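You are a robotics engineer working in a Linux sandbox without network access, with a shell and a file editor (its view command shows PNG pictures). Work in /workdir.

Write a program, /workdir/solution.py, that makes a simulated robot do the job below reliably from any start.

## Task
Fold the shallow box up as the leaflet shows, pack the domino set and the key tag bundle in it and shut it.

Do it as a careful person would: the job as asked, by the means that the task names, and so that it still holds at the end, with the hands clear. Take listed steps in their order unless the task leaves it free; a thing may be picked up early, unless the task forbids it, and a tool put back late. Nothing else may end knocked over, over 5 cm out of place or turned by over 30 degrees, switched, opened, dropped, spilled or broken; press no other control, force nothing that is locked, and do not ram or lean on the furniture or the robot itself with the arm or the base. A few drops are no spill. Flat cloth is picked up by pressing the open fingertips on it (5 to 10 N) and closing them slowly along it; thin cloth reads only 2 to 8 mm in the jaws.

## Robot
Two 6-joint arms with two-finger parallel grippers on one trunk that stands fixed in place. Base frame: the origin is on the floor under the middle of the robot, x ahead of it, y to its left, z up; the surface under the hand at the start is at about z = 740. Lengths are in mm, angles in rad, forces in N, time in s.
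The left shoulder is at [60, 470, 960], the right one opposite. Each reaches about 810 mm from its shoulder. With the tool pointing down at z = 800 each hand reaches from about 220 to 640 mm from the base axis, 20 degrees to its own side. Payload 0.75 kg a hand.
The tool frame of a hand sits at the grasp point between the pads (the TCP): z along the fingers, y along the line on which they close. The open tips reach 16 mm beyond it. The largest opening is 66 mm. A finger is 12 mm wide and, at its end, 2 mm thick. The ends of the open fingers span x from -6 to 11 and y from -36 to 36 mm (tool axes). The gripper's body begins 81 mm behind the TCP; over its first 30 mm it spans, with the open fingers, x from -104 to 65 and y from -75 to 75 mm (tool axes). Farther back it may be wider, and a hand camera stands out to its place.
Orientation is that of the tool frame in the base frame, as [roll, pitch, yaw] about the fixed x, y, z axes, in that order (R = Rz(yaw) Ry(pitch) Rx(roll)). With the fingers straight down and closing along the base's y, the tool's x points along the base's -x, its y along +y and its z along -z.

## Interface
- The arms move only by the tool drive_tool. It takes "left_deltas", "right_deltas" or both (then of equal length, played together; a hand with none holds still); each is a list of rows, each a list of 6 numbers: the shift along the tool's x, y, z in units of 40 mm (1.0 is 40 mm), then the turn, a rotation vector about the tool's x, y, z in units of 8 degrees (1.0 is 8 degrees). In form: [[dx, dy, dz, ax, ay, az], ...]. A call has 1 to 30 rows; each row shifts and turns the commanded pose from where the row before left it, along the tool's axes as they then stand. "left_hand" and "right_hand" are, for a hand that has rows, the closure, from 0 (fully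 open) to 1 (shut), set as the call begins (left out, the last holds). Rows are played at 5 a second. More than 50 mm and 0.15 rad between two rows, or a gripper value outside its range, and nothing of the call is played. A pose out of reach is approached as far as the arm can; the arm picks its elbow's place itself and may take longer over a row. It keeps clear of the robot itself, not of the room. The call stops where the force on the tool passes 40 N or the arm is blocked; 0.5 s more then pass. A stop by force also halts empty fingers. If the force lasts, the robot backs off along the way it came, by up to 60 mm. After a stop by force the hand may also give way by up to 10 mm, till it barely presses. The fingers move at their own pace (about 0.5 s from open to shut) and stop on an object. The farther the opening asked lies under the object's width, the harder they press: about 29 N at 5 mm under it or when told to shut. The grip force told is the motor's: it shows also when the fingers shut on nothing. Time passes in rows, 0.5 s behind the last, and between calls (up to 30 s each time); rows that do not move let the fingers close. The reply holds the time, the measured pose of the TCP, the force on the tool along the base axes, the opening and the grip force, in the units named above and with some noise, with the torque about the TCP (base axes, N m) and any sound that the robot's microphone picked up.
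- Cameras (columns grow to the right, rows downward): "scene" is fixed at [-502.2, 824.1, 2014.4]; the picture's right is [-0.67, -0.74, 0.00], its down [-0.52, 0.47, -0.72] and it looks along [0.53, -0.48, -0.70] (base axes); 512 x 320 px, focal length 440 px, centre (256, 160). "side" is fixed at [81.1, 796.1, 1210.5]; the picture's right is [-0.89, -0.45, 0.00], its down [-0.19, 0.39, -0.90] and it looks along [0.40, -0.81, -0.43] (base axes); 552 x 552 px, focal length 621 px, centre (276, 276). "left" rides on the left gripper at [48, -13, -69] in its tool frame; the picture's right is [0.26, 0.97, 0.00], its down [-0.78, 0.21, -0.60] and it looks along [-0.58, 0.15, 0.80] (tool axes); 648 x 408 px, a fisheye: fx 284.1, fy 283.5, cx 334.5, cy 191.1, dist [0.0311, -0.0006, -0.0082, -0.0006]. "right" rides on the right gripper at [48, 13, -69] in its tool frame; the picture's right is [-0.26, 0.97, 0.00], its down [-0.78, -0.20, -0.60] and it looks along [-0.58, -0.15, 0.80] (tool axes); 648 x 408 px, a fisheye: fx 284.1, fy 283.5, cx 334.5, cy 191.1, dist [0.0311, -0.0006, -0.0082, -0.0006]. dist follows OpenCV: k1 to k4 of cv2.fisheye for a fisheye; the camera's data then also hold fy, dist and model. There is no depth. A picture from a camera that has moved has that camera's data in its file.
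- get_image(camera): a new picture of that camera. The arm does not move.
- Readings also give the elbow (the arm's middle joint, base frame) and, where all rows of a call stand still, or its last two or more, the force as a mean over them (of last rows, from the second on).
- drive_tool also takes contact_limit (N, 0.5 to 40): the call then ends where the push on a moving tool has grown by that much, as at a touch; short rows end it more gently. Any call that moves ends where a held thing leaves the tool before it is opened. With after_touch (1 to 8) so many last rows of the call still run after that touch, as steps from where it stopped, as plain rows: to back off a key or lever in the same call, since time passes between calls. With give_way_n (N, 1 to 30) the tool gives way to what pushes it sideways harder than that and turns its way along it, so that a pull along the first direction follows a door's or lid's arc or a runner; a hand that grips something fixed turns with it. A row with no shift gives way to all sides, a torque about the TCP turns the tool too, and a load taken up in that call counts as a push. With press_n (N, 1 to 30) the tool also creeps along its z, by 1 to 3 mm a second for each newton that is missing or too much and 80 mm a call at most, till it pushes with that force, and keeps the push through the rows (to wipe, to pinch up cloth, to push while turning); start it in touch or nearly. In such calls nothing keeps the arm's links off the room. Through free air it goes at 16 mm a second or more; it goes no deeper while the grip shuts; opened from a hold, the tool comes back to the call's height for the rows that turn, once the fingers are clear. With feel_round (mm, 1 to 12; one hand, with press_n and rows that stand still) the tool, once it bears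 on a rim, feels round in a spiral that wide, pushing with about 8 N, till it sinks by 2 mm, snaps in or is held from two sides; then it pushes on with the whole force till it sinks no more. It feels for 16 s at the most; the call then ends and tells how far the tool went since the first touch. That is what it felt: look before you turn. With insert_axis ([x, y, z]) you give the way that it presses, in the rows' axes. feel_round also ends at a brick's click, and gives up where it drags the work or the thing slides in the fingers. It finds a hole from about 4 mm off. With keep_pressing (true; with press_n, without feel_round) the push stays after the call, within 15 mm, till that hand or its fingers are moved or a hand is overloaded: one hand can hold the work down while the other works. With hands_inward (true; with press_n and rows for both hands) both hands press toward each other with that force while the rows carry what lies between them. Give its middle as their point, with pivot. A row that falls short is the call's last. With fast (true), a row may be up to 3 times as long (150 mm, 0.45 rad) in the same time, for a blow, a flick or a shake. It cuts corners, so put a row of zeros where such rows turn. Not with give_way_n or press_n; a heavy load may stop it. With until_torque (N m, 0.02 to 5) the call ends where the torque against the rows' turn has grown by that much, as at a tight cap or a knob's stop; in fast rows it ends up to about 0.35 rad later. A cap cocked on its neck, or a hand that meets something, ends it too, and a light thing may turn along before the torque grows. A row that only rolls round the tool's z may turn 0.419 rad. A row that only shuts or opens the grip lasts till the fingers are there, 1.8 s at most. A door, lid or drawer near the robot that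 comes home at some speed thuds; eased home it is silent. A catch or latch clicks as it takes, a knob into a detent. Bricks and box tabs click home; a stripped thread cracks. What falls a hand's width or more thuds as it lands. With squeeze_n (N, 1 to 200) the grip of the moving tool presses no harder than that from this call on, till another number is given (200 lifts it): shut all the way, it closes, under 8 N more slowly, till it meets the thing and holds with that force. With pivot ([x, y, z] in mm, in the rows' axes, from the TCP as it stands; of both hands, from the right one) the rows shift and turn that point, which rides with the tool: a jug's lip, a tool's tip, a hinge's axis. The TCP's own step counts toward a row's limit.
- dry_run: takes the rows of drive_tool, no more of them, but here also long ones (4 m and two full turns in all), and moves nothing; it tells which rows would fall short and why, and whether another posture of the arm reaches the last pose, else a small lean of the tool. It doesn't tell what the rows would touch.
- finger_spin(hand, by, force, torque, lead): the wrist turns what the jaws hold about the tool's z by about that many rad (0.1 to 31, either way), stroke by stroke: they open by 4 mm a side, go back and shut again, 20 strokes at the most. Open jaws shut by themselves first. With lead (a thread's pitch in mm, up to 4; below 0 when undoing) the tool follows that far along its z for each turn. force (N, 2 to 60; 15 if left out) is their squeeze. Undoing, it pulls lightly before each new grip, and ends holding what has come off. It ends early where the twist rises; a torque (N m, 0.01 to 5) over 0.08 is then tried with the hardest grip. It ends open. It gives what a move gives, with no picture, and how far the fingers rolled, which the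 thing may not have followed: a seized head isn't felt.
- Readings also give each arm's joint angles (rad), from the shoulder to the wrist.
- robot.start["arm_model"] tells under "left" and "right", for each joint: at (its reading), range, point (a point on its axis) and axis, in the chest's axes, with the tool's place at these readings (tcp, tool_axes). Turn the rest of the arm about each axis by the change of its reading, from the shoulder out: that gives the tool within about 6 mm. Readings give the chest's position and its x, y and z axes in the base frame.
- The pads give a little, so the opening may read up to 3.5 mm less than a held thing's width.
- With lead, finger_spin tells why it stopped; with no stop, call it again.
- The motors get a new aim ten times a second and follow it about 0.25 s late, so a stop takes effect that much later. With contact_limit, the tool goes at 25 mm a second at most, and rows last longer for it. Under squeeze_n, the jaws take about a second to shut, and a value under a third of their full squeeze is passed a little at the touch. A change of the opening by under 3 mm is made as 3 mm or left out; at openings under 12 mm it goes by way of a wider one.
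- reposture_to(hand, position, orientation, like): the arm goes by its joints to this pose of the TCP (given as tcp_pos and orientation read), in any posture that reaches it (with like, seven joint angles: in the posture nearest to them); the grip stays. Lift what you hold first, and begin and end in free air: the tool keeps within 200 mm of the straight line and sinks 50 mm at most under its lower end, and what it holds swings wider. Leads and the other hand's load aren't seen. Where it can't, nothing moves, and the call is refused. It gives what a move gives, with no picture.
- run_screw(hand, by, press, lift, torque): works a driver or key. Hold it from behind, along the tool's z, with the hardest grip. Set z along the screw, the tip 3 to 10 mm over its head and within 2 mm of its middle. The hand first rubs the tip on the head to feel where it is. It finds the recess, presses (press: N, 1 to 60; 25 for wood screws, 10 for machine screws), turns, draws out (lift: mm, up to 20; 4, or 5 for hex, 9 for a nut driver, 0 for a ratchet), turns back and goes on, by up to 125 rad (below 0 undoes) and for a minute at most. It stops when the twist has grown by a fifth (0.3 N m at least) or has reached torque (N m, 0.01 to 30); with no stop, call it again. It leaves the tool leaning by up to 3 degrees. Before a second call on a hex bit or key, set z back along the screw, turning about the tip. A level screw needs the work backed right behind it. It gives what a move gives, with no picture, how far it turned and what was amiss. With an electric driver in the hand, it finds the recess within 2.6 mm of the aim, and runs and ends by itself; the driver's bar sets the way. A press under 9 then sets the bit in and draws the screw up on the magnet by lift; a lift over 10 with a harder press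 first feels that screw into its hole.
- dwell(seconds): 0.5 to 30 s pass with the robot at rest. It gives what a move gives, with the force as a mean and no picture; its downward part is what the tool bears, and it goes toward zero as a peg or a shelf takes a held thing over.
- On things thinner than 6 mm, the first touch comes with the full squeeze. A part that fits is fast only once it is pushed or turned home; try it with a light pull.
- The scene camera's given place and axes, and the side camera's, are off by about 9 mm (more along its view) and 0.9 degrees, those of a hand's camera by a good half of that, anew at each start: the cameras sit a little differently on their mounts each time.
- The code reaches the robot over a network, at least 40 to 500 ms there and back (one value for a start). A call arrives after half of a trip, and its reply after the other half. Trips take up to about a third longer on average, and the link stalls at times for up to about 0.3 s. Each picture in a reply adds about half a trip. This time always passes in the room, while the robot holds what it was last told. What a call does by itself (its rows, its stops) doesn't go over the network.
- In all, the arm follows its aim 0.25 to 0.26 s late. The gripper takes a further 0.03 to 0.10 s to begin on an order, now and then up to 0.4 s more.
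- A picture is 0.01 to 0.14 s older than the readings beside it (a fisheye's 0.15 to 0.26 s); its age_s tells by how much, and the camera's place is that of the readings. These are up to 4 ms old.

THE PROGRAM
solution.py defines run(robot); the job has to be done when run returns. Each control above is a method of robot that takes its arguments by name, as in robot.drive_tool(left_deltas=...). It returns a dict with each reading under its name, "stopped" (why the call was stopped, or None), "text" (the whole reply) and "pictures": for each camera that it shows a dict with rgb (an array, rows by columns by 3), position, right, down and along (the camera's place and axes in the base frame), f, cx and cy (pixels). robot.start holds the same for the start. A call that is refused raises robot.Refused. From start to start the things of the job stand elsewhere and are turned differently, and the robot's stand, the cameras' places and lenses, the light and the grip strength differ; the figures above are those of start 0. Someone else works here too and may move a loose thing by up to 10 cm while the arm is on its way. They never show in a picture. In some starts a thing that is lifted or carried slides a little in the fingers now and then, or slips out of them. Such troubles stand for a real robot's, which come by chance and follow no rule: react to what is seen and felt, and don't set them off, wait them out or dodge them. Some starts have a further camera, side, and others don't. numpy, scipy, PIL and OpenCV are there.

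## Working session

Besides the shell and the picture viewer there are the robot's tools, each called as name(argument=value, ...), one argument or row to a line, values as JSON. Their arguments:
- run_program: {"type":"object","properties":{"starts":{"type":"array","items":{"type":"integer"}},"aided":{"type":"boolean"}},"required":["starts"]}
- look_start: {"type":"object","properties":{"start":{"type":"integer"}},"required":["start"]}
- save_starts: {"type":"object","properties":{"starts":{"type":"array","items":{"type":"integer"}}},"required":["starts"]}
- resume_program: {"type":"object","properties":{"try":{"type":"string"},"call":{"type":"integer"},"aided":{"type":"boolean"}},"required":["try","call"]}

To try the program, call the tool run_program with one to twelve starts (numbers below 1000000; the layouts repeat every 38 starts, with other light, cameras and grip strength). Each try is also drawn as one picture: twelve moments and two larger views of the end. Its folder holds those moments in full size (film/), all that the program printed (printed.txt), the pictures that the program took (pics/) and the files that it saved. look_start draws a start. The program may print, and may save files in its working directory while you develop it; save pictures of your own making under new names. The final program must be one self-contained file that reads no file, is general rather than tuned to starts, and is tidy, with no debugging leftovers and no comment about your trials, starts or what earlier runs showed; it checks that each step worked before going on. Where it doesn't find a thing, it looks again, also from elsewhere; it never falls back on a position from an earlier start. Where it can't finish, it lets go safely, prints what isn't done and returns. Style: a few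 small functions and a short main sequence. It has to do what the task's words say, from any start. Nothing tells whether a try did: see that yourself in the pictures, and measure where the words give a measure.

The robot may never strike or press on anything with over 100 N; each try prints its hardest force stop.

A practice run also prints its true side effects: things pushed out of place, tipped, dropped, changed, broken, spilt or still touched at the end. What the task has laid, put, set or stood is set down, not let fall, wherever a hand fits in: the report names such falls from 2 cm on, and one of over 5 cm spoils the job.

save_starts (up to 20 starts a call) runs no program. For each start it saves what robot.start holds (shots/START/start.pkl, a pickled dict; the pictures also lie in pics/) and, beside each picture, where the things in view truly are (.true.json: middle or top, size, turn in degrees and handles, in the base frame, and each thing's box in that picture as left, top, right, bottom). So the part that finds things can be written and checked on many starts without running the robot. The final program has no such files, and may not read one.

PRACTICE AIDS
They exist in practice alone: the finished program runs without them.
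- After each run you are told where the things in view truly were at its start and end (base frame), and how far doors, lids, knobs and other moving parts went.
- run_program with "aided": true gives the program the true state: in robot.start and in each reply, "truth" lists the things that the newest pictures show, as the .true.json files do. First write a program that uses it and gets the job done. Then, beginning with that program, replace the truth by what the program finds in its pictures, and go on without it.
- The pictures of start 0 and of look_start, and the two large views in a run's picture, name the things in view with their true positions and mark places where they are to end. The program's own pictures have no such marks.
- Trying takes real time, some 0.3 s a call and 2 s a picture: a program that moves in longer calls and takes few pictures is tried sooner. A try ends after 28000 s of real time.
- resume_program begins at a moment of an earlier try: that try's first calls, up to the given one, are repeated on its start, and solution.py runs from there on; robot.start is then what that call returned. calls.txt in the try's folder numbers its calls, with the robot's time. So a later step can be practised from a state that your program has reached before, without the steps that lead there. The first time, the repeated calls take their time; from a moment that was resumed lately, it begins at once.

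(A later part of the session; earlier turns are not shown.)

```bash
cd /workdir; cat src/main.py; cat src/look.py
```

```text
# ---------------------------------------------------------------- moving things

def stations(rig):
    """Where the box is to lie for its front, for its lid and for packing, so that all is in reach.

    The flaps on the near side lie either well on the table or well over its edge, where no finger catches on it."""
    x = np.clip(402, rig.edge + 86, rig.edge + 96) if rig.edge > 290 else max(410, rig.edge + 150)
    beyond = max(0, x - 400)
    return vec(x, -85 - 1.5 * beyond, 0), vec(x, -85 + 0.75 * beyond, 0), vec(400 + 0.9 * beyond, -20 + 0.3 * beyond, 0)


def touch(arm, box, end, force):
    """Press on the hand's end of the box, at a point that it can follow until the box lies at `end`."""
    leans = ((0, 25, 70), (0, 40, 55), (-40, 40, 55), (45, 25, 90))
    spots = (205, 245, 270) if arm.side > 0 else (-20, -50, -105)
    for v, (u, tilt, towards) in product(spots if box.angles['front'] else spots[::-1], leans):
        p, R = vec(u, v, CARD), tool(0, tilt, -arm.side * towards)
        points = [frame.world(p) for frame in (box, end)]
        if all(arm.rig.over_table(q - 12 * U) and q[0] > 275 and arm.reaches(Way(q + z * Z, R, tip(), None))
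               for q in points for z in (0, 90)):
            way = Way(points[0], R, tip(), 0 * Z)
            arm.hover(way, grip=0)
            arm.press(way, force)
            return p
    raise Failed('the box is out of reach')


def slide(arm, points, weight, pull):
    """Draw the card along with the pressing fingertip, which gives a little and bears less as the arm draws in."""
    flat, height = vec(1, 1, 0), arm.target() * Z
    headings = unit(np.diff([arm.target(), *points], axis=0) * flat)
    weight *= 1 + 0.2 * headings[0] @ unit((arm.shoulder - points[0]) * flat)
    arm.go(Way(arm.target(), None, None, pull * headings[0] - weight * Z),
           *(Way(p * flat + height + 2 * heading, None, None, pull * heading - weight * Z)
             for p, heading in zip(points, headings)), step=10)
    trace(f'w{weight:.0f} F{I(arm.force)} e{I((points[-1] - arm.where())[:2])}')
    arm.bear(-4 * Z)
    arm.rise(90)


def drag(rig, box, point, goal):
    """Turn the box square about a fingertip of the front hand, then slide a point of it to a goal with that hand."""
    yaw = box.pose[2] if abs(box.pose[2]) < 2.5 else -np.sign(box.pose[2])
    end = Frame.through(point, goal, yaw)
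    p = touch(rig.front, box, end, 8)
    if yaw != box.pose[2]:
        frames = [Frame.through(p, rig.front.where(), angle) for angle in np.linspace(box.pose[2], yaw, 7)]
        box.pose = frames[0].pose
        q = touch(rig.back, box, frames[-1], 16)
        slide(rig.back, [frame.world(q) for frame in frames[1:]], 20, 7)
        rest(rig.back)
    rig.front.bear(-16 * Z)
    slide(rig.front, [end.world(p)], 18, 4)
    box.pose = end.pose


def place(rig, box, station, arm):
    """Bring the box to one of its stations; what counts is the end that is worked on there."""
    point = (-58, 235, 0)[station] * V
    goal = Frame(*stations(rig)[station]).world(point)
    for _ in range(4):
        locate(arm, box)
        if np.all(abs(box.world(point) - goal) < (7, 10, 1)) and abs(box.pose[2]) < 4.5:
            return
        rest(*rig.arms)
        drag(rig, box, point, goal)
        rest(arm.other)
    raise Failed('the box does not slide into place')


def holds(arm, name):
    return abs(arm.width - THINGS[name][1:]).min() < 6


def pick_up(arm, name, place, R):
    """Take a thing across its width and lift it."""
    arm.hover(place.way(12 * Z, R, tip()), grip=min(OPEN, THINGS[name][1] + 18))
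    check(arm.lower(place.way(12 * Z), 20) < 6, f'the fingers do not pass the {name}')
    arm.go(grip=0, hold=3)
    dbg('grasp', arm)
    check(holds(arm, name), f'the {name} is not between the fingers')
    arm.rise(90)


def put_down(arm, name, place, R):
    """Carry the thing in the hand to a place and let go of it once it stands."""
    arm.go(place.way(90 * Z, R), swing=8, hold=1)
    check(holds(arm, name), f'the {name} has slipped out of the hand')
    check(arm.lower(place.way(10 * Z), 56) < 16, f'something lies under the {name}')
    dbg('down', arm)
    arm.go(grip=arm.width + 7, hold=2)
    arm.rise(100)


def move_thing(rig, name, source, goal):
    """Move a thing from one place to another; where that fails, it is put back."""
    arm = arm_for(rig, source)
    R = grasp_tool(arm, source)
    pick_up(arm, name, source, R)
    try:
        put_down(arm, name, goal, R)
        rig.things[name] = goal
    except Failed:
        arm.resync()
        if holds(arm, name):
            arm.rise(90)
            put_down(arm, name, source, R)
        raise


# ---------------------------------------------------------------- the steps

def free_table(rig, box):
    """The part of the table that neither the box nor the hands will pass over."""
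    first, _, last = stations(rig)
    seen = cv2.morphologyEx(np.uint8(table_map(rig)), cv2.MORPH_OPEN, np.ones((9, 9)))
    table, (x, y, _) = cv2.fillConvexPoly(seen, cv2.convexHull(cv2.findNonZero(seen)), 1), ROOM.points().T
    busy = np.uint8((abs(x - first[0]) < 150) & (y > first[1] - 235) & (y < last[1] + 360)).T
    for f in np.linspace(0, 1, 10):
        busy |= Box(*box.pose + f * (first - box.pose)).silhouette(vec(0, 0, 1e7), ROOM)
    return table & ~cv2.dilate(busy, np.ones((9, 9)))


def lay_ready(rig, box, name):
    """See that a thing to be packed lies out of the way and in easy reach."""
    free, (length, width, _), source = free_table(rig, box), THINGS[name], find_thing(rig, box, name)
    arm = arm_for(rig, source)
    outline = source.world([(u * length / 2, v * width / 2, 0) for u in (-1, 0, 1) for v in (-1, 1)])
    column, row = np.int32(ROOM.pixels(outline, vec(0, 0, 1e7))).T
    dbg(f'{name} {source.pose} {free[row, column]}')
    if not free[row, column].all() or not np.allclose(grasp_tool(arm, source), GRASP):
        spots = ROOM.points()[cv2.erode(free, np.ones((39, 21))) > 0]
        spot = spots[np.linalg.norm(spots - vec(440, 430 * arm.side, TABLE), axis=1).argmin()]
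        move_thing(rig, name, source, Frame(*spot[:2]))
    rest(arm)


def loosen(rig, box, name):
    """Break a flap's crease so that the flap stands off the table.

    A flap that hangs over the table's edge hardly shows its angle; then what the fingers felt decides."""
    hinge = CREASES[name]
    arm = rig.arms[int(hinge.origin[1] > 0)]
    place(rig, box, int(arm is rig.back), arm)
    box.expected = {name: 10}
    lean, held = prise(arm, box, hinge, -90 * arm.side * abs(hinge.outward[0]), 43 - 1.3 * box.angles[name])
    box.prised[name] += lean
    box.expected[name] = max(box.angles[name], lean / 4)
    if held and box.prised[name] >= 38:
        box.angles[name], box.expected[name] = 15, 25
    locate(arm, box)
    check(box.angles[name] > 14.5, 'the flap slipped off the finger')
    box.loose.add(name)


def raise_flap(rig, box, name):
    """Fold a side, a wing or the lid's flap so far over that it stays up."""
    hinge = CREASES[name]
    arm = rig.arms[int(hinge.origin[1] > 0)]
    end, least = {'flap': (108, 50), ('wing', 1): (152, 88), ('wing', -1): (158, 88)}.get(name, (163, 88))
    ears = [('front ear', name[1]), ('back ear', name[1])] if arm is rig.front else []
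    if name not in box.loose:
        loosen(rig, box, name)
    locate(arm, box)
    pin(arm.other, box)
    box.expected = {name: 0.6 * end, **dict.fromkeys(ears, -45)}
    reached = sweep(arm, box, hinge, end)
    locate(arm, box)
    if box.angles[name] < 35:
        box.loose.remove(name)
        box.angles.update(dict.fromkeys(ears, 0))
    check(reached and box.angles[name] > least, 'the flap does not stay up')


def fold_front_ear(rig, box, s):
    locate(rig.front, box)
    pin(rig.back, box)
    box.expected = {('side', s): 90, ('front ear', s): 87}
    twist_ear(rig.front, box, s)
    locate(rig.front, box)
    check(box.angles['front ear', s] > 65, 'the ear does not stay in')


def roll_front(rig, box):
    locate(rig.front, box)
    pin(rig.back, box)
    box.expected = {'front': 52, 'top': 54, 'inner': 22}
    roll_top(rig.front, box)
    locate(rig.front, box)
    check(box.angles['front'] > 35 and box.angles['top'] + box.angles['inner'] > 50, 'the front wall is not rolled over')


def lock_front(rig, box):
    locate(rig.front, box)
    pin(rig.back, box)
    box.expected = {'front': 90, 'top': 90, 'inner': 90}
    if box.angles['front'] < 80 or not rig.clicks:
        tuck_inner_wall(rig.front, box)
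    dbg('tucked')
    press_top(rig.front, box)
    locate(rig.front, box)
    check(box.angles['front'] > 80 and rig.clicks, 'the tabs are not in their slots')
    box.angles.update(front=90, top=90, inner=90)


def fold_back_ear(rig, box, s):
    place(rig, box, 2, rig.back)
    clamp_front(rig.front, box)
    box.expected = {('back ear', s): 103}
    push_ear(rig.back, box, s)
    unclamp(rig.front, box)
    locate(rig.back, box)
    check(box.angles['back ear', s] > 80, 'the ear does not stay in')


def pack(rig, box, name):
    """Lay a thing across the box, where it leaves room for the other one and for the lid's wings and flap."""
    width, in_front = THINGS[name][1], name == min(THINGS, key=lambda thing: rig.things[thing].pose[1])
    slot = vec(0, width / 2 - 46.5 if in_front else 54 - width / 2, CARD)
    place(rig, box, 2, rig.back)
    for _ in range(4):
        rest(*rig.arms)
        source = find_thing(rig, box, name)
        error = np.r_[(box.local(source.world(0 * Z)) - slot)[:2], (source.pose[2] - box.pose[2] + 90) % 180 - 90]
        dbg(f'{name} off {error}')
        if np.all(abs(error) < (5, 7, 6)):
            return rest(*rig.arms)
        move_thing(rig, name, source, Frame(*box.world(slot)[:2], box.pose[2], CARD))
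    raise Failed(f'the {name} does not lie in its place')


def shut_lid(rig, box):
    place(rig, box, 2, rig.back)
    clamp_front(rig.front, box)
    box.expected = {'back': 88, 'lid': 92}
    if box.angles['back'] < 25:
        break_back(rig.back, box)
    swing_lid(rig, box)
    tuck_flap(rig, box)
    rest(*rig.arms)
    rig.wait(10)
    locate(rig.front, box)
    check(box.angles['back'] + box.angles['lid'] > 172, 'the lid does not stay shut')


STEPS = [
    *((f'lay the {name} ready', lay_ready, name) for name in THINGS),
    *(('break the creases of the tray', loosen, name) for name in (('side', 1), ('side', -1), 'inner')),
    *(('raise the sides', raise_flap, ('side', s)) for s in (1, -1)),
    *(('fold the front ears in', fold_front_ear, s) for s in (1, -1)),
    ('roll the front wall over', roll_front),
    ('lock the front wall', lock_front),
    *(('break the creases of the lid', loosen, name) for name in (('wing', 1), ('wing', -1), 'flap')),
    *(('raise the wings and the flap', raise_flap, name) for name in (('wing', 1), ('wing', -1), 'flap')),
    *(('fold the back ears in', fold_back_ear, s) for s in (1, -1)),
    *((f'pack the {name}', pack, name) for name in THINGS),
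    ('shut the lid', shut_lid)]


# ---------------------------------------------------------------- the whole job

def let_go(rig):
    """Ease off, open the fingers a little and take both hands away."""
    for arm in rig.arms:
        arm.resync()
    for arm in rig.arms:
        with suppress(Failed):
            arm.go(grip=arm.width + 12 * (arm.width > 1), squeeze=200, hold=3)
            rest(arm)


def attempt(rig, step, *arguments, tries=12):
    """Do a step, again if need be."""
    for _ in range(tries):
        try:
            return step(rig, *arguments)
        except (Failed, ValueError, cv2.error) as trouble:
            reason = trouble
            print(f'{step.__name__}: {trouble}')
            dbg(f'RETRY {trouble}', *rig.arms)
            let_go(rig)
    raise Failed(reason)


def run(robot):
    rig, done = Rig(robot), 0
    try:
        box = attempt(rig, survey, tries=2)
        for done, (_, step, *arguments) in enumerate(STEPS):
            attempt(rig, step, box, *arguments)
    except Failed as trouble:
        print(f'Stopped: {trouble}. Not done:', ', '.join(dict.fromkeys(step[0] for step in STEPS[done:])))
    else:
        rest(*rig.arms)
        print('The box is folded, packed and shut.')
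# ---------------------------------------------------------------- finding things

WORLD, GRASP = Frame(), tool(0, 10)
LYING = [0, 1, 2], [0, 2, 1]      # a thing's length, width and height when it lies flat and on its side


def rest(*arms):
    """Take hands out of the way, the upper one first, each high over its own end of the table."""
    for arm in sorted(arms, key=lambda arm: -arm.target()[2]):
        way = WORLD.way((310, 400 * arm.side, 250), tool(), tip())
        if np.linalg.norm(arm.target(way.at) - way.p) > 1:
            arm.rise(120)
            try:
                arm.jump(way)
            except Failed:      # the other hand is too near for a move by the joints
                arm.go(Way(arm.target() + 100 * unit(way.p - arm.target()), None, None, np.zeros(3)))
                arm.jump(way)


def vantage(arm, target, R, distance):
    """The hand's place from which its camera sees a point clear of the fingers."""
    return Way(target - R @ (distance * vec(-0.3, 0.1 * arm.side, 0.95)), R, arm.mount[0], np.zeros(3))


def look_from(arm, way):
    arm.jump(way)
    return View.take(arm)


def find_blank(rig):
    """Find the blank roughly, and mirror the world if its lid lies on the right."""
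    for arm in rig.arms:
        arm.go(grip=0, squeeze=200)
        rest(arm)
    for side, y in ((0, -40), (1, 40), (0, -200), (1, 200)):
        arm, box = rig.arms[side], Box(450, 0, 0)
        view = look_from(arm, WORLD.way((290, y, 290), tool(), tip()))
        rest(arm)
        view.search(box, 400, 180)
        if align(view, box):
            if abs(box.pose[2]) > 90:
                rig.face(-rig.mirror[1])
                box.pose = vec(box.pose[0], -box.pose[1], (-box.pose[2]) % 360 - 180)
            return box
    raise Failed('the blank was not found')


def survey(rig):
    """Calibrate both arms and their cameras on the flat blank, and map the table."""
    postures = ((0, 0, 0), (0, 35, -90), (-80, 0, 0), (-80, 35, 90), (0, 35, 90), (40, 40, 20), (90, 35, 0),
                (90, 0, 0), (90, 25, 180), (165, 20, 0))
    for distance in (250, 280, 230):
        box, matches, rig.views = find_blank(rig), [], []
        for arm in rig.arms:
            s, target = -arm.side, box.world((0, 70 + 160 * arm.side, 0))
            target[0] = np.clip(target[0], 400, 440)
            ways = [vantage(arm, target, tool(s * yaw, tilt, s * towards), distance) for yaw, tilt, towards in postures]
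            views = [look_from(arm, way) for way in ways if arm.reaches(way)]
            matches += filter(None, (align(view, box) for view in views))
            rest(arm)
            rig.views += [*views, View.take(arm)]
        if matches:
            calibrate(rig, box, matches)
            matches = [(view, *match[:2]) for view in rig.views if len((match := view.match(box, 6))[1]) > 30]
        if all(sum(view.arm is arm for view, _, _ in matches) >= 6 for arm in rig.arms):
            if calibrate(rig, box, matches).max() < 1.2:
                rig.edge = ROOM.points()[(table_map(rig).sum(1) > 60).argmax(), 0, 0]
                for arm in rig.arms:
                    arm.resync()
                return box
    raise Failed('the cameras could not be calibrated on the blank')


def table_map(rig):
    return np.any([view.sample(view.table, ROOM.points()) > 0.9 for view in rig.views], 0)


def locate(arm, box):
    """Measure where the box lies, and how far the creases that have been worked are folded."""
    pose, before = box.pose, box.angles
    v = -50 if arm is arm.rig.front else 235
    for u, shift, z in ((-60, 0, 140), (-70, 40, 220), (-30, -30, 180)):
        arm.hover(box.way((u, v + shift * arm.side, 0), tool(), tip()), OPEN, z)
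        view = View.take(arm)
        for moved in (False, True):
            box.pose, box.angles = pose.copy(), dict(before)
            if moved:
                view.search(box, 130, 40)
            view.scan(box)
            if view.fit(box):
                box.expected = {}
                return
        box.pose, box.angles = pose, before
    raise Failed('the box was not found as expected')


def arm_for(rig, place):
    return rig.arms[int(place.pose[1] > 0)]


def grasp_tool(arm, place):
    """The hand's orientation for taking a thing across its width, leaning outward if the thing lies far off."""
    heading = np.degrees(np.arctan2(*(place.world(0 * Z) - arm.shoulder)[1::-1])) - place.pose[2]
    choices = [turn(turn(Z, heading) @ -V, tilt) @ GRASP for tilt in range(0, 41, 4)]
    return next((R for R in choices if all(arm.reaches(place.way(z * Z, R, tip())) for z in (12, 110))), choices[-1])


def look_down(arm, place, distance):
    """Look at a place between the open fingers."""
    R = grasp_tool(arm, place)
    p = 26 * Z - R @ vec(-0.3 * distance, 0, distance)
    arm.hover(place.way(p, R, tip()), OPEN, p[2])
    return View.take(arm)


def close_in(rig, box, name, place, distances):
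    """Look at a place and follow the thing that shows there until it lies whole under the hand."""
    arm = arm_for(rig, place)
    with suppress(Failed):
        for distance in distances:
            last, (u, v, _) = place, box.local(place.world(0 * Z))
            view, floor = look_down(arm, place, distance), CARD * (abs(u) < 110 and -80 < v < 285)
            found = [view.find(name, THINGS[name][order], floor) for order in LYING]
            place, whole = max(found, key=lambda result: result[1])
            if not place or arm_for(rig, place) is not arm:
                break
            if whole and distance < 200 and np.linalg.norm((place.pose - last.pose)[:2]) < 25:
                return place
    rest(arm)
    return None


def find_thing(rig, box, name):
    """Look for a thing where it was last seen, then all over the table. The hand ends up over it."""
    spots = [Frame(x, y * side) for x, y in ((460, 380), (600, 330), (580, 500), (430, 180)) for side in (-1, 1)]
    for spot in filter(None, [rig.things.get(name), *spots]):
        if place := close_in(rig, box, name, spot, (210, 90, 90, 130, 90)[spot not in spots:]):
            rig.things[name] = place
            return place
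    raise Failed(f'the {name} was not found')
```

```bash
cd /workdir; cat src/vision.py; cat src/dev.py; cat tools/build.sh; cat tools/ed.py
```

```text
# ---------------------------------------------------------------- the box

CARD = 3.0
THINGS = {'domino set': vec(110, 45, 26), 'key tag bundle': vec(100, 40, 25)}
Panel = namedtuple('Panel', 'parent crease outward corners')


def blank():
    """The panels of the flat blank, parents first. Paired ones carry the sign of their u."""
    def whole(*half):
        return [*half, *((-u, v) for u, v in reversed(half))]
    panels = {
        'base': Panel(None, (0, 0), V, whole((76.5, -81.6), (76.5, 81.6))),
        'front': Panel('base', (0, -81.6), -V, whole((77.7, -131.5), (77.7, -81.6))),
        'top': Panel('front', (0, -131.5), -V, whole((73.7, -138.4), (73.7, -131.5))),
        'inner': Panel('top', (0, -138.4), -V, whole((25, -185.5), (28, -188.7), (55, -188.7), (58, -185.5),
                                                     (70.5, -185.5), (73.5, -138.4))),
        'back': Panel('base', (0, 81.6), V, whole((75.5, 81.6), (75.5, 131.8))),
        'lid': Panel('back', (0, 131.8), V, whole((72, 131.8), (72, 284.6))),
        'flap': Panel('lid', (0, 284.6), V, whole((67.5, 284.6), (54, 325)))}
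    for s in (1, -1):
        def half(*corners):
            return [(s * u, v) for u, v in corners][::s]
        panels['side', s] = Panel('base', (76.5 * s, 0), s * U, half(
            (76.5, -78.2), (126.3, -78.2), (126.3, 78.2), (76.5, 78.2)))
        panels['front ear', s] = Panel(('side', s), (0, -78.2), -V, half(
            (79, -137.3), (114, -137.3), (124.5, -117), (124.5, -78.2), (79, -78.2)))
        panels['back ear', s] = Panel(('side', s), (0, 78.2), V, half(
            (79, 78.2), (124.5, 78.2), (124.5, 116), (115, 135.6), (79, 135.6)))
        panels['wing', s] = Panel('lid', (72 * s, 0), s * U, half(
            (72, 138.5), (80, 141), (88, 146), (94, 152), (104, 167), (113.3, 183), (113.3, 261), (72, 277)))
    return panels


def rim(corners):
    """Points along an outline on the card's two faces, and the outward direction at each."""
    points, normals = [], []
    for a, b in zip(np.array(corners, float), np.roll(corners, -1, 0)):
        length = np.linalg.norm(b - a)
        for d in np.arange(2.5, length - 2, 4):
            points.append([[*a + (b - a) * d / length, z] for z in (0, CARD)])
            normals.append([(b - a)[1] / length, (a - b)[0] / length, 0])
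    return np.array(points), np.array(normals)


PANELS = blank()
RIMS = {name: rim(panel.corners) for name, panel in PANELS.items()}


class Box(Frame):
    """Where the box lies and how far each of its creases is folded."""

    def __init__(self, *pose):
        super().__init__(*pose)
        self.angles = dict.fromkeys(PANELS, 0.0)
        self.expected = {}                          # the angles that the work since the last look should have given
        self.prised = dict.fromkeys(PANELS, 0)      # how far each flap has been tipped up, all tries added
        self.loose = set()                          # the creases that have been broken

    def placements(self):
        placed = {None: (self.axes, self.world(np.zeros(3)))}
        for name, panel in PANELS.items():
            (R, t), crease = placed[panel.parent], vec(*panel.crease, CARD / 2)
            fold = R @ turn((panel.outward[1], -panel.outward[0], 0), self.angles[name])
            placed[name] = fold, t + (R - fold) @ crease
        return [(name, *placed[name]) for name in PANELS]

    def edges(self):
        """Points on the panels' edges, with the directions outward and along the edge."""
        parts = [(RIMS[name][0] @ R.T + t, RIMS[name][1] @ R.T, np.cross(Z, RIMS[name][1]) @ R.T)
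                 for name, R, t in self.placements()]
        return [np.concatenate(part) for part in zip(*parts)]

    def silhouette(self, eye, grid):
        """The part of the table that the box hides from an eye."""
        mask = np.zeros(grid.shape, np.uint8)
        for name, R, t in self.placements():
            corners = np.array([(u, v, z) for u, v in PANELS[name].corners for z in (0, CARD)]) @ R.T + t
            cv2.fillConvexPoly(mask, cv2.convexHull(np.int32(grid.pixels(corners, eye) * 16)), 1, shift=4)
        return mask


# ---------------------------------------------------------------- seeing

class Grid:
    """A map of the table: rows along x, columns along y."""

    def __init__(self, centre, half, cell):
        self.corner, self.cell = np.subtract(centre[:2], half), cell
        self.shape = tuple(int(2 * h / cell) + 1 for h in half)

    def points(self, height=0):
        xy = np.moveaxis(np.indices(self.shape), 0, -1) * self.cell + self.corner
        return np.dstack([xy, np.full(self.shape, TABLE + height)])

    def pixels(self, points, eye):
        """Column and row of the places that lie behind the points, seen from the eye."""
        scale = (eye[2] - TABLE) / np.maximum(eye[2] - points[..., 2:], 10)
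        return ((eye[:2] + (points[..., :2] - eye[:2]) * scale - self.corner) / self.cell)[..., ::-1]


ROOM = Grid((500, 0), (340, 700), 4)


class View:
    """A hand camera's picture. Its pixels are sorted by their colour relative to the blue table's."""

    def __init__(self, arm, joints, picture):
        self.arm, self.joints, self.lens = arm, joints, picture
        rgb = cv2.GaussianBlur(picture['rgb'].astype(np.float32), (0, 0), 0.8) + 4
        log = np.log(rgb)
        colour = np.dstack([log[..., 0] - log[..., 1], log[..., 1] - log[..., 2], log.max(2)])
        blue = (log[..., 2] - log[..., 0] > 0.2) & (rgb.max(2) > 70)
        check(blue.sum() > 2000, 'the table is not in view')
        red, yellow, light = np.moveaxis(colour - np.median(colour[blue], 0), 2, 0)
        self.table = (red + yellow < 0.3) & (light > -0.9)
        self.card = (red + yellow > 0.74) & (red < 0.8) & (light > -1.0)
        self.colours = {'domino set': (yellow - 0.6 * red > 0.31) & (abs(red - 0.4) < 0.2) & (light > -0.6),
                        'key tag bundle': (red > 0.9) & (light > -0.8)}
        self.warmth = rgb[..., 0] - rgb[..., 2]

    @classmethod
    def take(cls, arm):
        arm.rig.wait(0.5)
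        return cls(arm, arm.joints, arm.rig.robot.get_image(camera=arm.name)['pictures'][arm.name])

    @property
    def camera(self):
        return self.arm.camera(self.joints)

    def sample(self, image, points, camera=None):
        """What an image of this view holds at an array of points in the room."""
        (eye, axes), lens = camera or self.camera, self.lens
        x, y, z = np.moveaxis((points - eye) @ axes, -1, 0)
        r = np.hypot(x, y) + 1e-9
        angle = np.minimum(np.arctan2(r, z), 1.4)
        scale = angle * np.polyval([*lens['dist'][::-1], 1], angle ** 2) / r
        return cv2.remap(np.float32(image), np.float32(lens['f'] * x * scale + lens['cx']),
                         np.float32(lens['fy'] * y * scale + lens['cy']), cv2.INTER_LINEAR)

    def table_outline(self, grid):
        """A map of where the table is: within what shows of it, or where it is known to be."""
        solid = cv2.erode(np.uint8(self.sample(self.table, grid.points()) > 0.9), np.ones((3, 3)), iterations=2)
        if solid.any():
            cv2.fillConvexPoly(solid, cv2.convexHull(cv2.findNonZero(solid)), 1)
        return solid | self.arm.rig.over_table(grid.points())

    def evidence(self, grid):
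        """A map with 1 where card shows within the table's outline, -1 where the table shows, else 0."""
        table, card = (self.sample(image, grid.points()) for image in (self.table, self.card))
        return card * self.table_outline(grid) - table

    def search(self, box, shift, swing, step=4):
        """Put the box where its silhouette agrees best with the picture, within a shift and swing of its place."""
        evidence, found = cv2.copyMakeBorder(self.evidence(ROOM), 85, 85, 85, 85, cv2.BORDER_CONSTANT), []
        near = np.uint8(np.linalg.norm(ROOM.points()[..., :2] - box.pose[:2], axis=2) < shift)
        for box.pose[2] in box.pose[2] + np.arange(-swing, swing + 1, step):
            shape = box.silhouette(self.camera[0], Grid(box.pose, (340, 340), ROOM.cell))
            _, score, _, at = cv2.minMaxLoc(cv2.matchTemplate(evidence, np.float32(shape), cv2.TM_CCORR), near)
            found.append((score, *ROOM.corner + vec(*at[::-1]) * ROOM.cell, box.pose[2]))
        box.pose = vec(*max(found)[1:])

    def scan(self, box):
        """Set the worked creases to what agrees best with the picture, between their former and expected angles."""
        grid, before, expected = Grid(box.pose, (260, 380), 2), dict(box.angles), box.expected
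        evidence, eye = self.evidence(grid), self.camera[0]

        def score(angles):
            box.angles.update(angles)
            return (box.silhouette(eye, grid) * evidence).sum() - 0.6 * sum(abs(angles[n] - expected[n]) for n in angles)
        for names in (expected, *([name] for name in expected)):
            choices = [{n: before[n] + f * (expected[n] - before[n]) for n in names} for f in np.linspace(0, 1, 12)]
            box.angles.update(max(choices, key=score))

    def fit(self, box):
        """Fit the box's place and angles to its outline. Tells whether they agree."""
        names = [name for name in PANELS if name in box.expected or box.angles[name]]

        def residuals(x):
            box.pose = x[:3]
            box.angles.update(zip(names, x[3:]))
            return misses(box.edges()[0][index], planes, camera)
        x = prior = np.r_[box.pose, [box.angles[name] for name in names]]
        camera, spread = self.camera, np.r_[30, 30, 10, [12 if name in box.expected else 1.5 for name in names]]
        for reach in (14, 8, 4, 3):
            index, planes, share = self.match(box, reach)
            x = robust_fit(residuals, x, spread, reach / 4, prior)
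            residuals(x)
        return share > 0.75 and len(planes) > 50

    def find(self, name, size, floor):
        """The place of a thing to be packed, its u along its length, or None; and whether its top has that size.

        Side faces may add to the patch of its colour, but only towards the camera."""
        grid = Grid((500, 0), (280, 680), 2)
        mask = np.uint8(self.sample(self.colours[name], grid.points(floor + size[2])) > 0.5)
        mask = cv2.morphologyEx(mask, cv2.MORPH_CLOSE, np.ones((5, 5))) * self.table_outline(grid)
        mask = cv2.morphologyEx(mask, cv2.MORPH_OPEN, np.ones((7, 7)))
        points = grid.points()[..., :2]
        middle = points.reshape(-1, 2)[cv2.GaussianBlur(np.float32(mask), (0, 0), 15).argmax()]
        points = points[(mask > 0) & (np.linalg.norm(points - middle, axis=2) < 90)]
        if len(points) < 120:
            return None, False
        centre, sides, yaw = cv2.minAreaRect(np.float32(points))
        place = Frame(*centre, (yaw + 90 * (sides[0] > sides[1])) % 180 - 90, floor)
        eye, excess = place.local(self.camera[0]), np.sort(sides)[::-1] + 2 - size[:2]
        flanks = size[2] / eye[2] * np.maximum(abs(eye[:2]) - size[:2] / 2, 0)
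        place.pose[:2] -= place.axes[:2, :2] @ (np.sign(eye[:2]) * np.clip(excess, 0, flanks) / 2)
        return place, np.all((-8 < excess) & (excess < 8 + flanks))

    def match(self, box, reach, camera=None):
        """Find the box's outline against the table, up to reach mm from where it should be.

        Gives the edge points found, the plane of sight that each lies in (camera axes) and the share found."""
        eye, axes = camera or self.camera
        points, outward, along = box.edges()
        normals = unit(np.cross(points[:, 0] - eye, along))
        normals *= np.sign((normals * outward).sum(1, keepdims=True))
        face = ((points[:, 1] - points[:, 0]) * normals).sum(1) > 0
        points, grid = points[np.arange(len(face)), face * 1], Grid(box.pose, (400, 400), 1)
        column, row = np.clip(np.rint(grid.pixels(points + 3 * normals, eye)), 0, 800).astype(int).T
        index = np.flatnonzero(box.silhouette(eye, grid)[row, column] == 0)
        steps = np.arange(-reach - 3, reach + 3.1, 0.5)
        lines = points[index, None] + normals[index, None] * steps[:, None]
        card, table, warmth = (self.sample(image, lines, (eye, axes)) for image in (self.card, self.table, self.warmth))
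        drop = (warmth[:, 4:-8] - warmth[:, 8:-4]) * (card[:, :-12] > 0.5) * (table[:, 12:] > 0.5)
        seen = drop.max(1) > 4
        wrong = (table.min(1) > 0.5) | (card.min(1) > 0.5) & self.arm.rig.over_table(lines[:, -1])
        rays = lines[np.arange(len(index)), drop.argmax(1) + 6] - eye
        planes = unit(np.cross(rays, along[index])) * 200 / np.linalg.norm(rays, axis=1, keepdims=True)
        return (index[seen], face[index][seen] * 1), planes[seen] @ axes, seen.sum() / max((seen | wrong).sum(), 1)


def misses(points, planes, camera):
    """How far points lie off their planes of sight, as if seen from 200 mm."""
    return ((points - camera[0]) @ camera[1] * planes).sum(1)


def robust_fit(residuals, x, spread, scale, prior=None):
    """Gauss-Newton with Cauchy weights; x is drawn towards the prior by its spread."""
    prior = x if prior is None else prior
    for _ in range(4):
        r = residuals(x)
        J = np.array([residuals(x + d) - r for d in np.eye(len(x)) * 0.01]).T * 100
        weighted = J.T * 0.1 / (1 + (r / scale) ** 2)
        x = x - np.linalg.solve(weighted @ J + np.diag(spread ** -2.0), weighted @ r + (x - prior) / spread ** 2)
    return x


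def align(view, box):
    """Match the flat blank in a view whose camera is not calibrated yet."""
    box, x = Box(*box.pose), np.zeros(6)
    view.search(box, 70, 12)
    points, (eye, axes) = box.edges()[0], view.camera

    def camera(x):
        return eye + x[:3], turn(x[3:]) @ axes
    for reach in (20, 12, 8, 5, 3, 3):
        index, planes, share = view.match(box, reach, camera(x))
        x = robust_fit(lambda x: misses(points[index], planes, camera(x)), x, vec(30, 30, 10, 5, 5, 5), reach / 4, 0 * x)
    return (view, index, planes) if share > 0.8 and len(planes) > 80 else None


def calibrate(rig, box, matches):
    """Fit both arms' errors and the blank's place to all matches. Gives each view's typical miss."""
    def residuals(x):
        box.pose, rig.front.errors, rig.back.errors = x[:3], x[3:18], x[18:]
        points = box.edges()[0]
        return [misses(points[index], planes, view.camera) for view, index, planes in matches]
    x = prior = np.r_[box.pose, np.zeros(30)]
    spread = np.r_[50, 50, 10, ([1, 1, 1, 2, 2, 3] + [4] * 3 + [0.5] * 3 + [1.5] * 3) * 2]
    for scale in (20, 5, 1.5):
        x = robust_fit(lambda x: np.concatenate(residuals(x)), x, spread, scale, prior)
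    return np.array([np.median(abs(r)) for r in residuals(x)])




# ================================================================ DEV HARNESS (not in the final program)
import os, pickle, time, traceback
np.set_printoptions(suppress=True, linewidth=220, formatter={'float': lambda v: f'{v:.1f}'.rstrip('0').rstrip('.')})
I = lambda v: str(np.round(v).astype(int).tolist()).replace(' ', '')
AB = lambda n: ''.join(w[0] for w in n.split()[2:]).upper() if n != 'shallow box lid' else 'lid'
import builtins
def print(*a): 
    with open('out.txt', 'a') as f: builtins.print(*a, file=f)
class Spy:
    def __init__(s, robot): s.r = robot; s.start = robot.start; s.Refused = robot.Refused; s.log = []; s.n = 0; s.truth = robot.start.get('truth'); s.rig = None
    def __getattr__(s, name):
        def f(**k):
            s.n += 1
            try: r = getattr(s.r, name)(**k)
            except s.r.Refused as e: print(s.n, 'REFUSED', name, str(e)[:150]); s.n -= 1; raise
            e = dict(n=s.n, f=name, r={a: b for a, b in r.items() if a not in ('arm_model', 'pictures')})
            if name == 'get_image':
                e['pic'] = r['pictures'][k['camera']]; e['cam'] = k['camera']; s.truth = r.get('truth')
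            else:
                if r['stopped']: print(s.n, 'STOP', r['stopped'][8:70])
                for l in r['text'].split('\n'):
                    if 'out of reach' in l: print(s.n, 'SHORT', l[:5], l[-70:])
                    if l.startswith('heard'): print(s.n, l)
            if s.rig: e['arms'] = {a.name: dict(goal=a.goal, at=a.at, push=a.push, errors=a.errors, side=a.side, sent=a.sent, slack=a.slack, aim=a.aim) for a in s.rig.arms}
            if STATE.get('box'): e['box'] = (STATE['box'].pose.copy(), dict(STATE['box'].angles))
            s.log.append(e); return r
        return f
STATE = {}
def truth_text(short=False):
    spy = STATE['spy']; T = spy.truth
    if not T: return ''
    m = spy.rig.mirror[1]; b = [t for t in T if t['name'] == 'shallow box']; out = ''
    if b and STATE.get('box'):
        p = vec(b[0]['centre'][0], b[0]['centre'][1] * m, b[0]['yaw'] if m > 0 else 180 - b[0]['yaw']); d = STATE['box'].pose - p; d[2] = (d[2] + 180) % 360 - 180
        out = f"d{d - STATE.setdefault('bias', d)}" if not short else ''
    seen = STATE.setdefault('seen', {}); new = {AB(t['name']): round(t['now']) for t in T if 'now' in t}
    new = {k: v for k, v in sorted(new.items()) if abs(v - seen.get(k, 0)) > 1.5}; seen.update(new)
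    return out + ' ' + ' '.join(f'{k}{v}' for k, v in new.items())
def trace(t):
    with open('out.txt', 'a') as f: f.write(t + ' ')
def dbg(tag, *arms, cam=None):
    spy = STATE.get('spy')
    if not spy: return
    spy.get_image(camera=cam or ('side' if 'side' in spy.start0['pictures'] else 'scene')); spy.log[-1]['tag'] = tag; box = STATE.get('box') or Box()
    print(spy.n, tag, *[f"{a.name[0]}{I(box.local(a.where()))} e{I(box.local(a.where()) - box.local(a.goal[0] + a.goal[1] @ a.at))} F{I(a.force @ box.axes)} w{a.width:.0f}" for a in arms], truth_text(True))
SN = lambda n: n if isinstance(n, str) else ''.join(w[0] for w in n[0].split()) + '+-'[n[1] < 0]
_locate, _calibrate = locate, calibrate
def locate(arm, box):
    STATE['box'] = box; expect = box.expected
    try: _locate(arm, box)
    finally:
        if 'spy' in STATE and (expect or np.abs(box.pose - STATE.get('last', 0)).max() > 2): STATE['last'] = box.pose.copy(); print(STATE['spy'].n, 'at', box.pose, *[f'{SN(n)}={box.angles[n]:.0f}' for n in expect], '|', truth_text())
def calibrate(rig, box, matches):
    e = _calibrate(rig, box, matches); STATE['box'] = box
    print('cal', len(matches), 'of', len(rig.views) - 2, 'miss', round(np.median(e), 2), round(e.max(), 2), box.pose, rig.front.errors[:6], rig.back.errors[:6]); return e
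def save_state(i, rig, box, spy):
    arms = [{k: v for k, v in a.__dict__.items() if k != 'rig'} for a in rig.arms]
    views = [(v.arm.side, v.joints, v.lens) for v in rig.views] if i <= 1 else []
    rest = {k: v for k, v in rig.__dict__.items() if k not in ('robot', 'front', 'back', 'arms', 'views', 'things')}
    pickle.dump(dict(i=i, arms=arms, views=views, rig=rest, things={k: (*v.pose, v.height - TABLE) for k, v in rig.things.items()}, box=box.__dict__, bias=STATE.get('bias', 0), start0=spy.start0), open(f'state{spy.n}.pkl', 'wb'))
def load_state(d, n, spy):
    S = pickle.load(open(f'/workdir/runs/{d}/state{n}.pkl', 'rb')); spy.start = spy.start0 = S['start0']; spy.n = n; rig = Rig(spy); rig.__dict__.update(S['rig'])
    for a, v in zip(rig.arms, S['arms']): a.__dict__.update(v)
    rig.views = [View(rig.arms[int(s > 0)], j, l) for s, j, l in S['views']]; rig.things = {k: Frame(*v) for k, v in S['things'].items()}
    box = STATE['box'] = Box(); box.__dict__.update(S['box']); STATE['bias'] = S['bias']; return S['i'], rig, box
def which(prefix, now):
    if not isinstance(prefix, str): return prefix
    import glob; best = []
    for f in glob.glob(f'/workdir/runs/{prefix}_start*/state*.pkl'):
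        r = pickle.load(open(f, 'rb'))['rig']['reading']
        best.append((sum(abs(np.subtract(r[k], now[k])).sum() for k in ('left_joint angles', 'right_joint angles')) + abs(r['t'] - now['t']) / 300, f.split('/')[-2], int(f.split('state')[-1][:-4])))
    print('resume', min(best)); return min(best)[1:]
def run(robot):
    spy = STATE['spy'] = Spy(robot); spy.start0 = robot.start; first, box = 0, None
    if DEV.get('resume'): first, rig, box = load_state(*which(DEV['resume'], robot.start), spy)
    else: rig = Rig(spy)
    spy.rig = rig; t0 = time.time()
    try:
        if box is None: box = attempt(rig, survey, tries=2); print('edge', rig.edge, 'flip', rig.mirror[1]); truth_text()
        if DEV.get('exp'): experiment(rig, box); return
        for i, (_, step, *a) in list(enumerate(STEPS))[first:]:
            save_state(i, rig, box, spy)
            if i == DEV.get('stop'): break
            if i in DEV.get('skip', ()): continue
            print('==', i, step.__name__, *map(SN, [x if not isinstance(x, int) else str(x) for x in a]), spy.n); attempt(rig, step, box, *a, tries=DEV.get('tries', 3))
        else: rest(*rig.arms); print('ALL DONE')
    except Failed as e: print('FAILED', spy.n, e); dbg('failed', *rig.arms) if STATE.get('box') else 0
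    except Exception: print(traceback.format_exc()[-700:])
    finally: pickle.dump(dict(log=spy.log, start=spy.start0, mirror=rig.mirror), open('log.pkl', 'wb')); print('real', round(time.time() - t0)); builtins.print(''.join(open('out.txt').readlines()[-3:])[-250:])
#!/bin/bash
# tools/build.sh            -> final program;  tools/build.sh "dict(...)" -> with harness
cd /workdir
if [ -z "$1" ]; then cat src/core.py src/vision.py src/look.py src/skills.py src/main.py | grep -Ev '^ *(dbg|trace)\(' > solution.py
else (cat src/core.py src/vision.py src/look.py src/skills.py src/main.py; echo "DEV = $1"; cat src/dev.py src/exp.py) > solution.py; fi
python -c "import ast;ast.parse(open('solution.py').read())"
def sub(f,a,b):
    f='/workdir/src/'+f+'.py'; s=open(f).read(); assert s.count(a)==1,(f,a,s.count(a)); open(f,'w').write(s.replace(a,b))
def between(f,a,b,new):
    f='/workdir/src/'+f+'.py'; s=open(f).read(); i=s.index(a); j=s.index(b,i); open(f,'w').write(s[:i]+new+s[j:])
```

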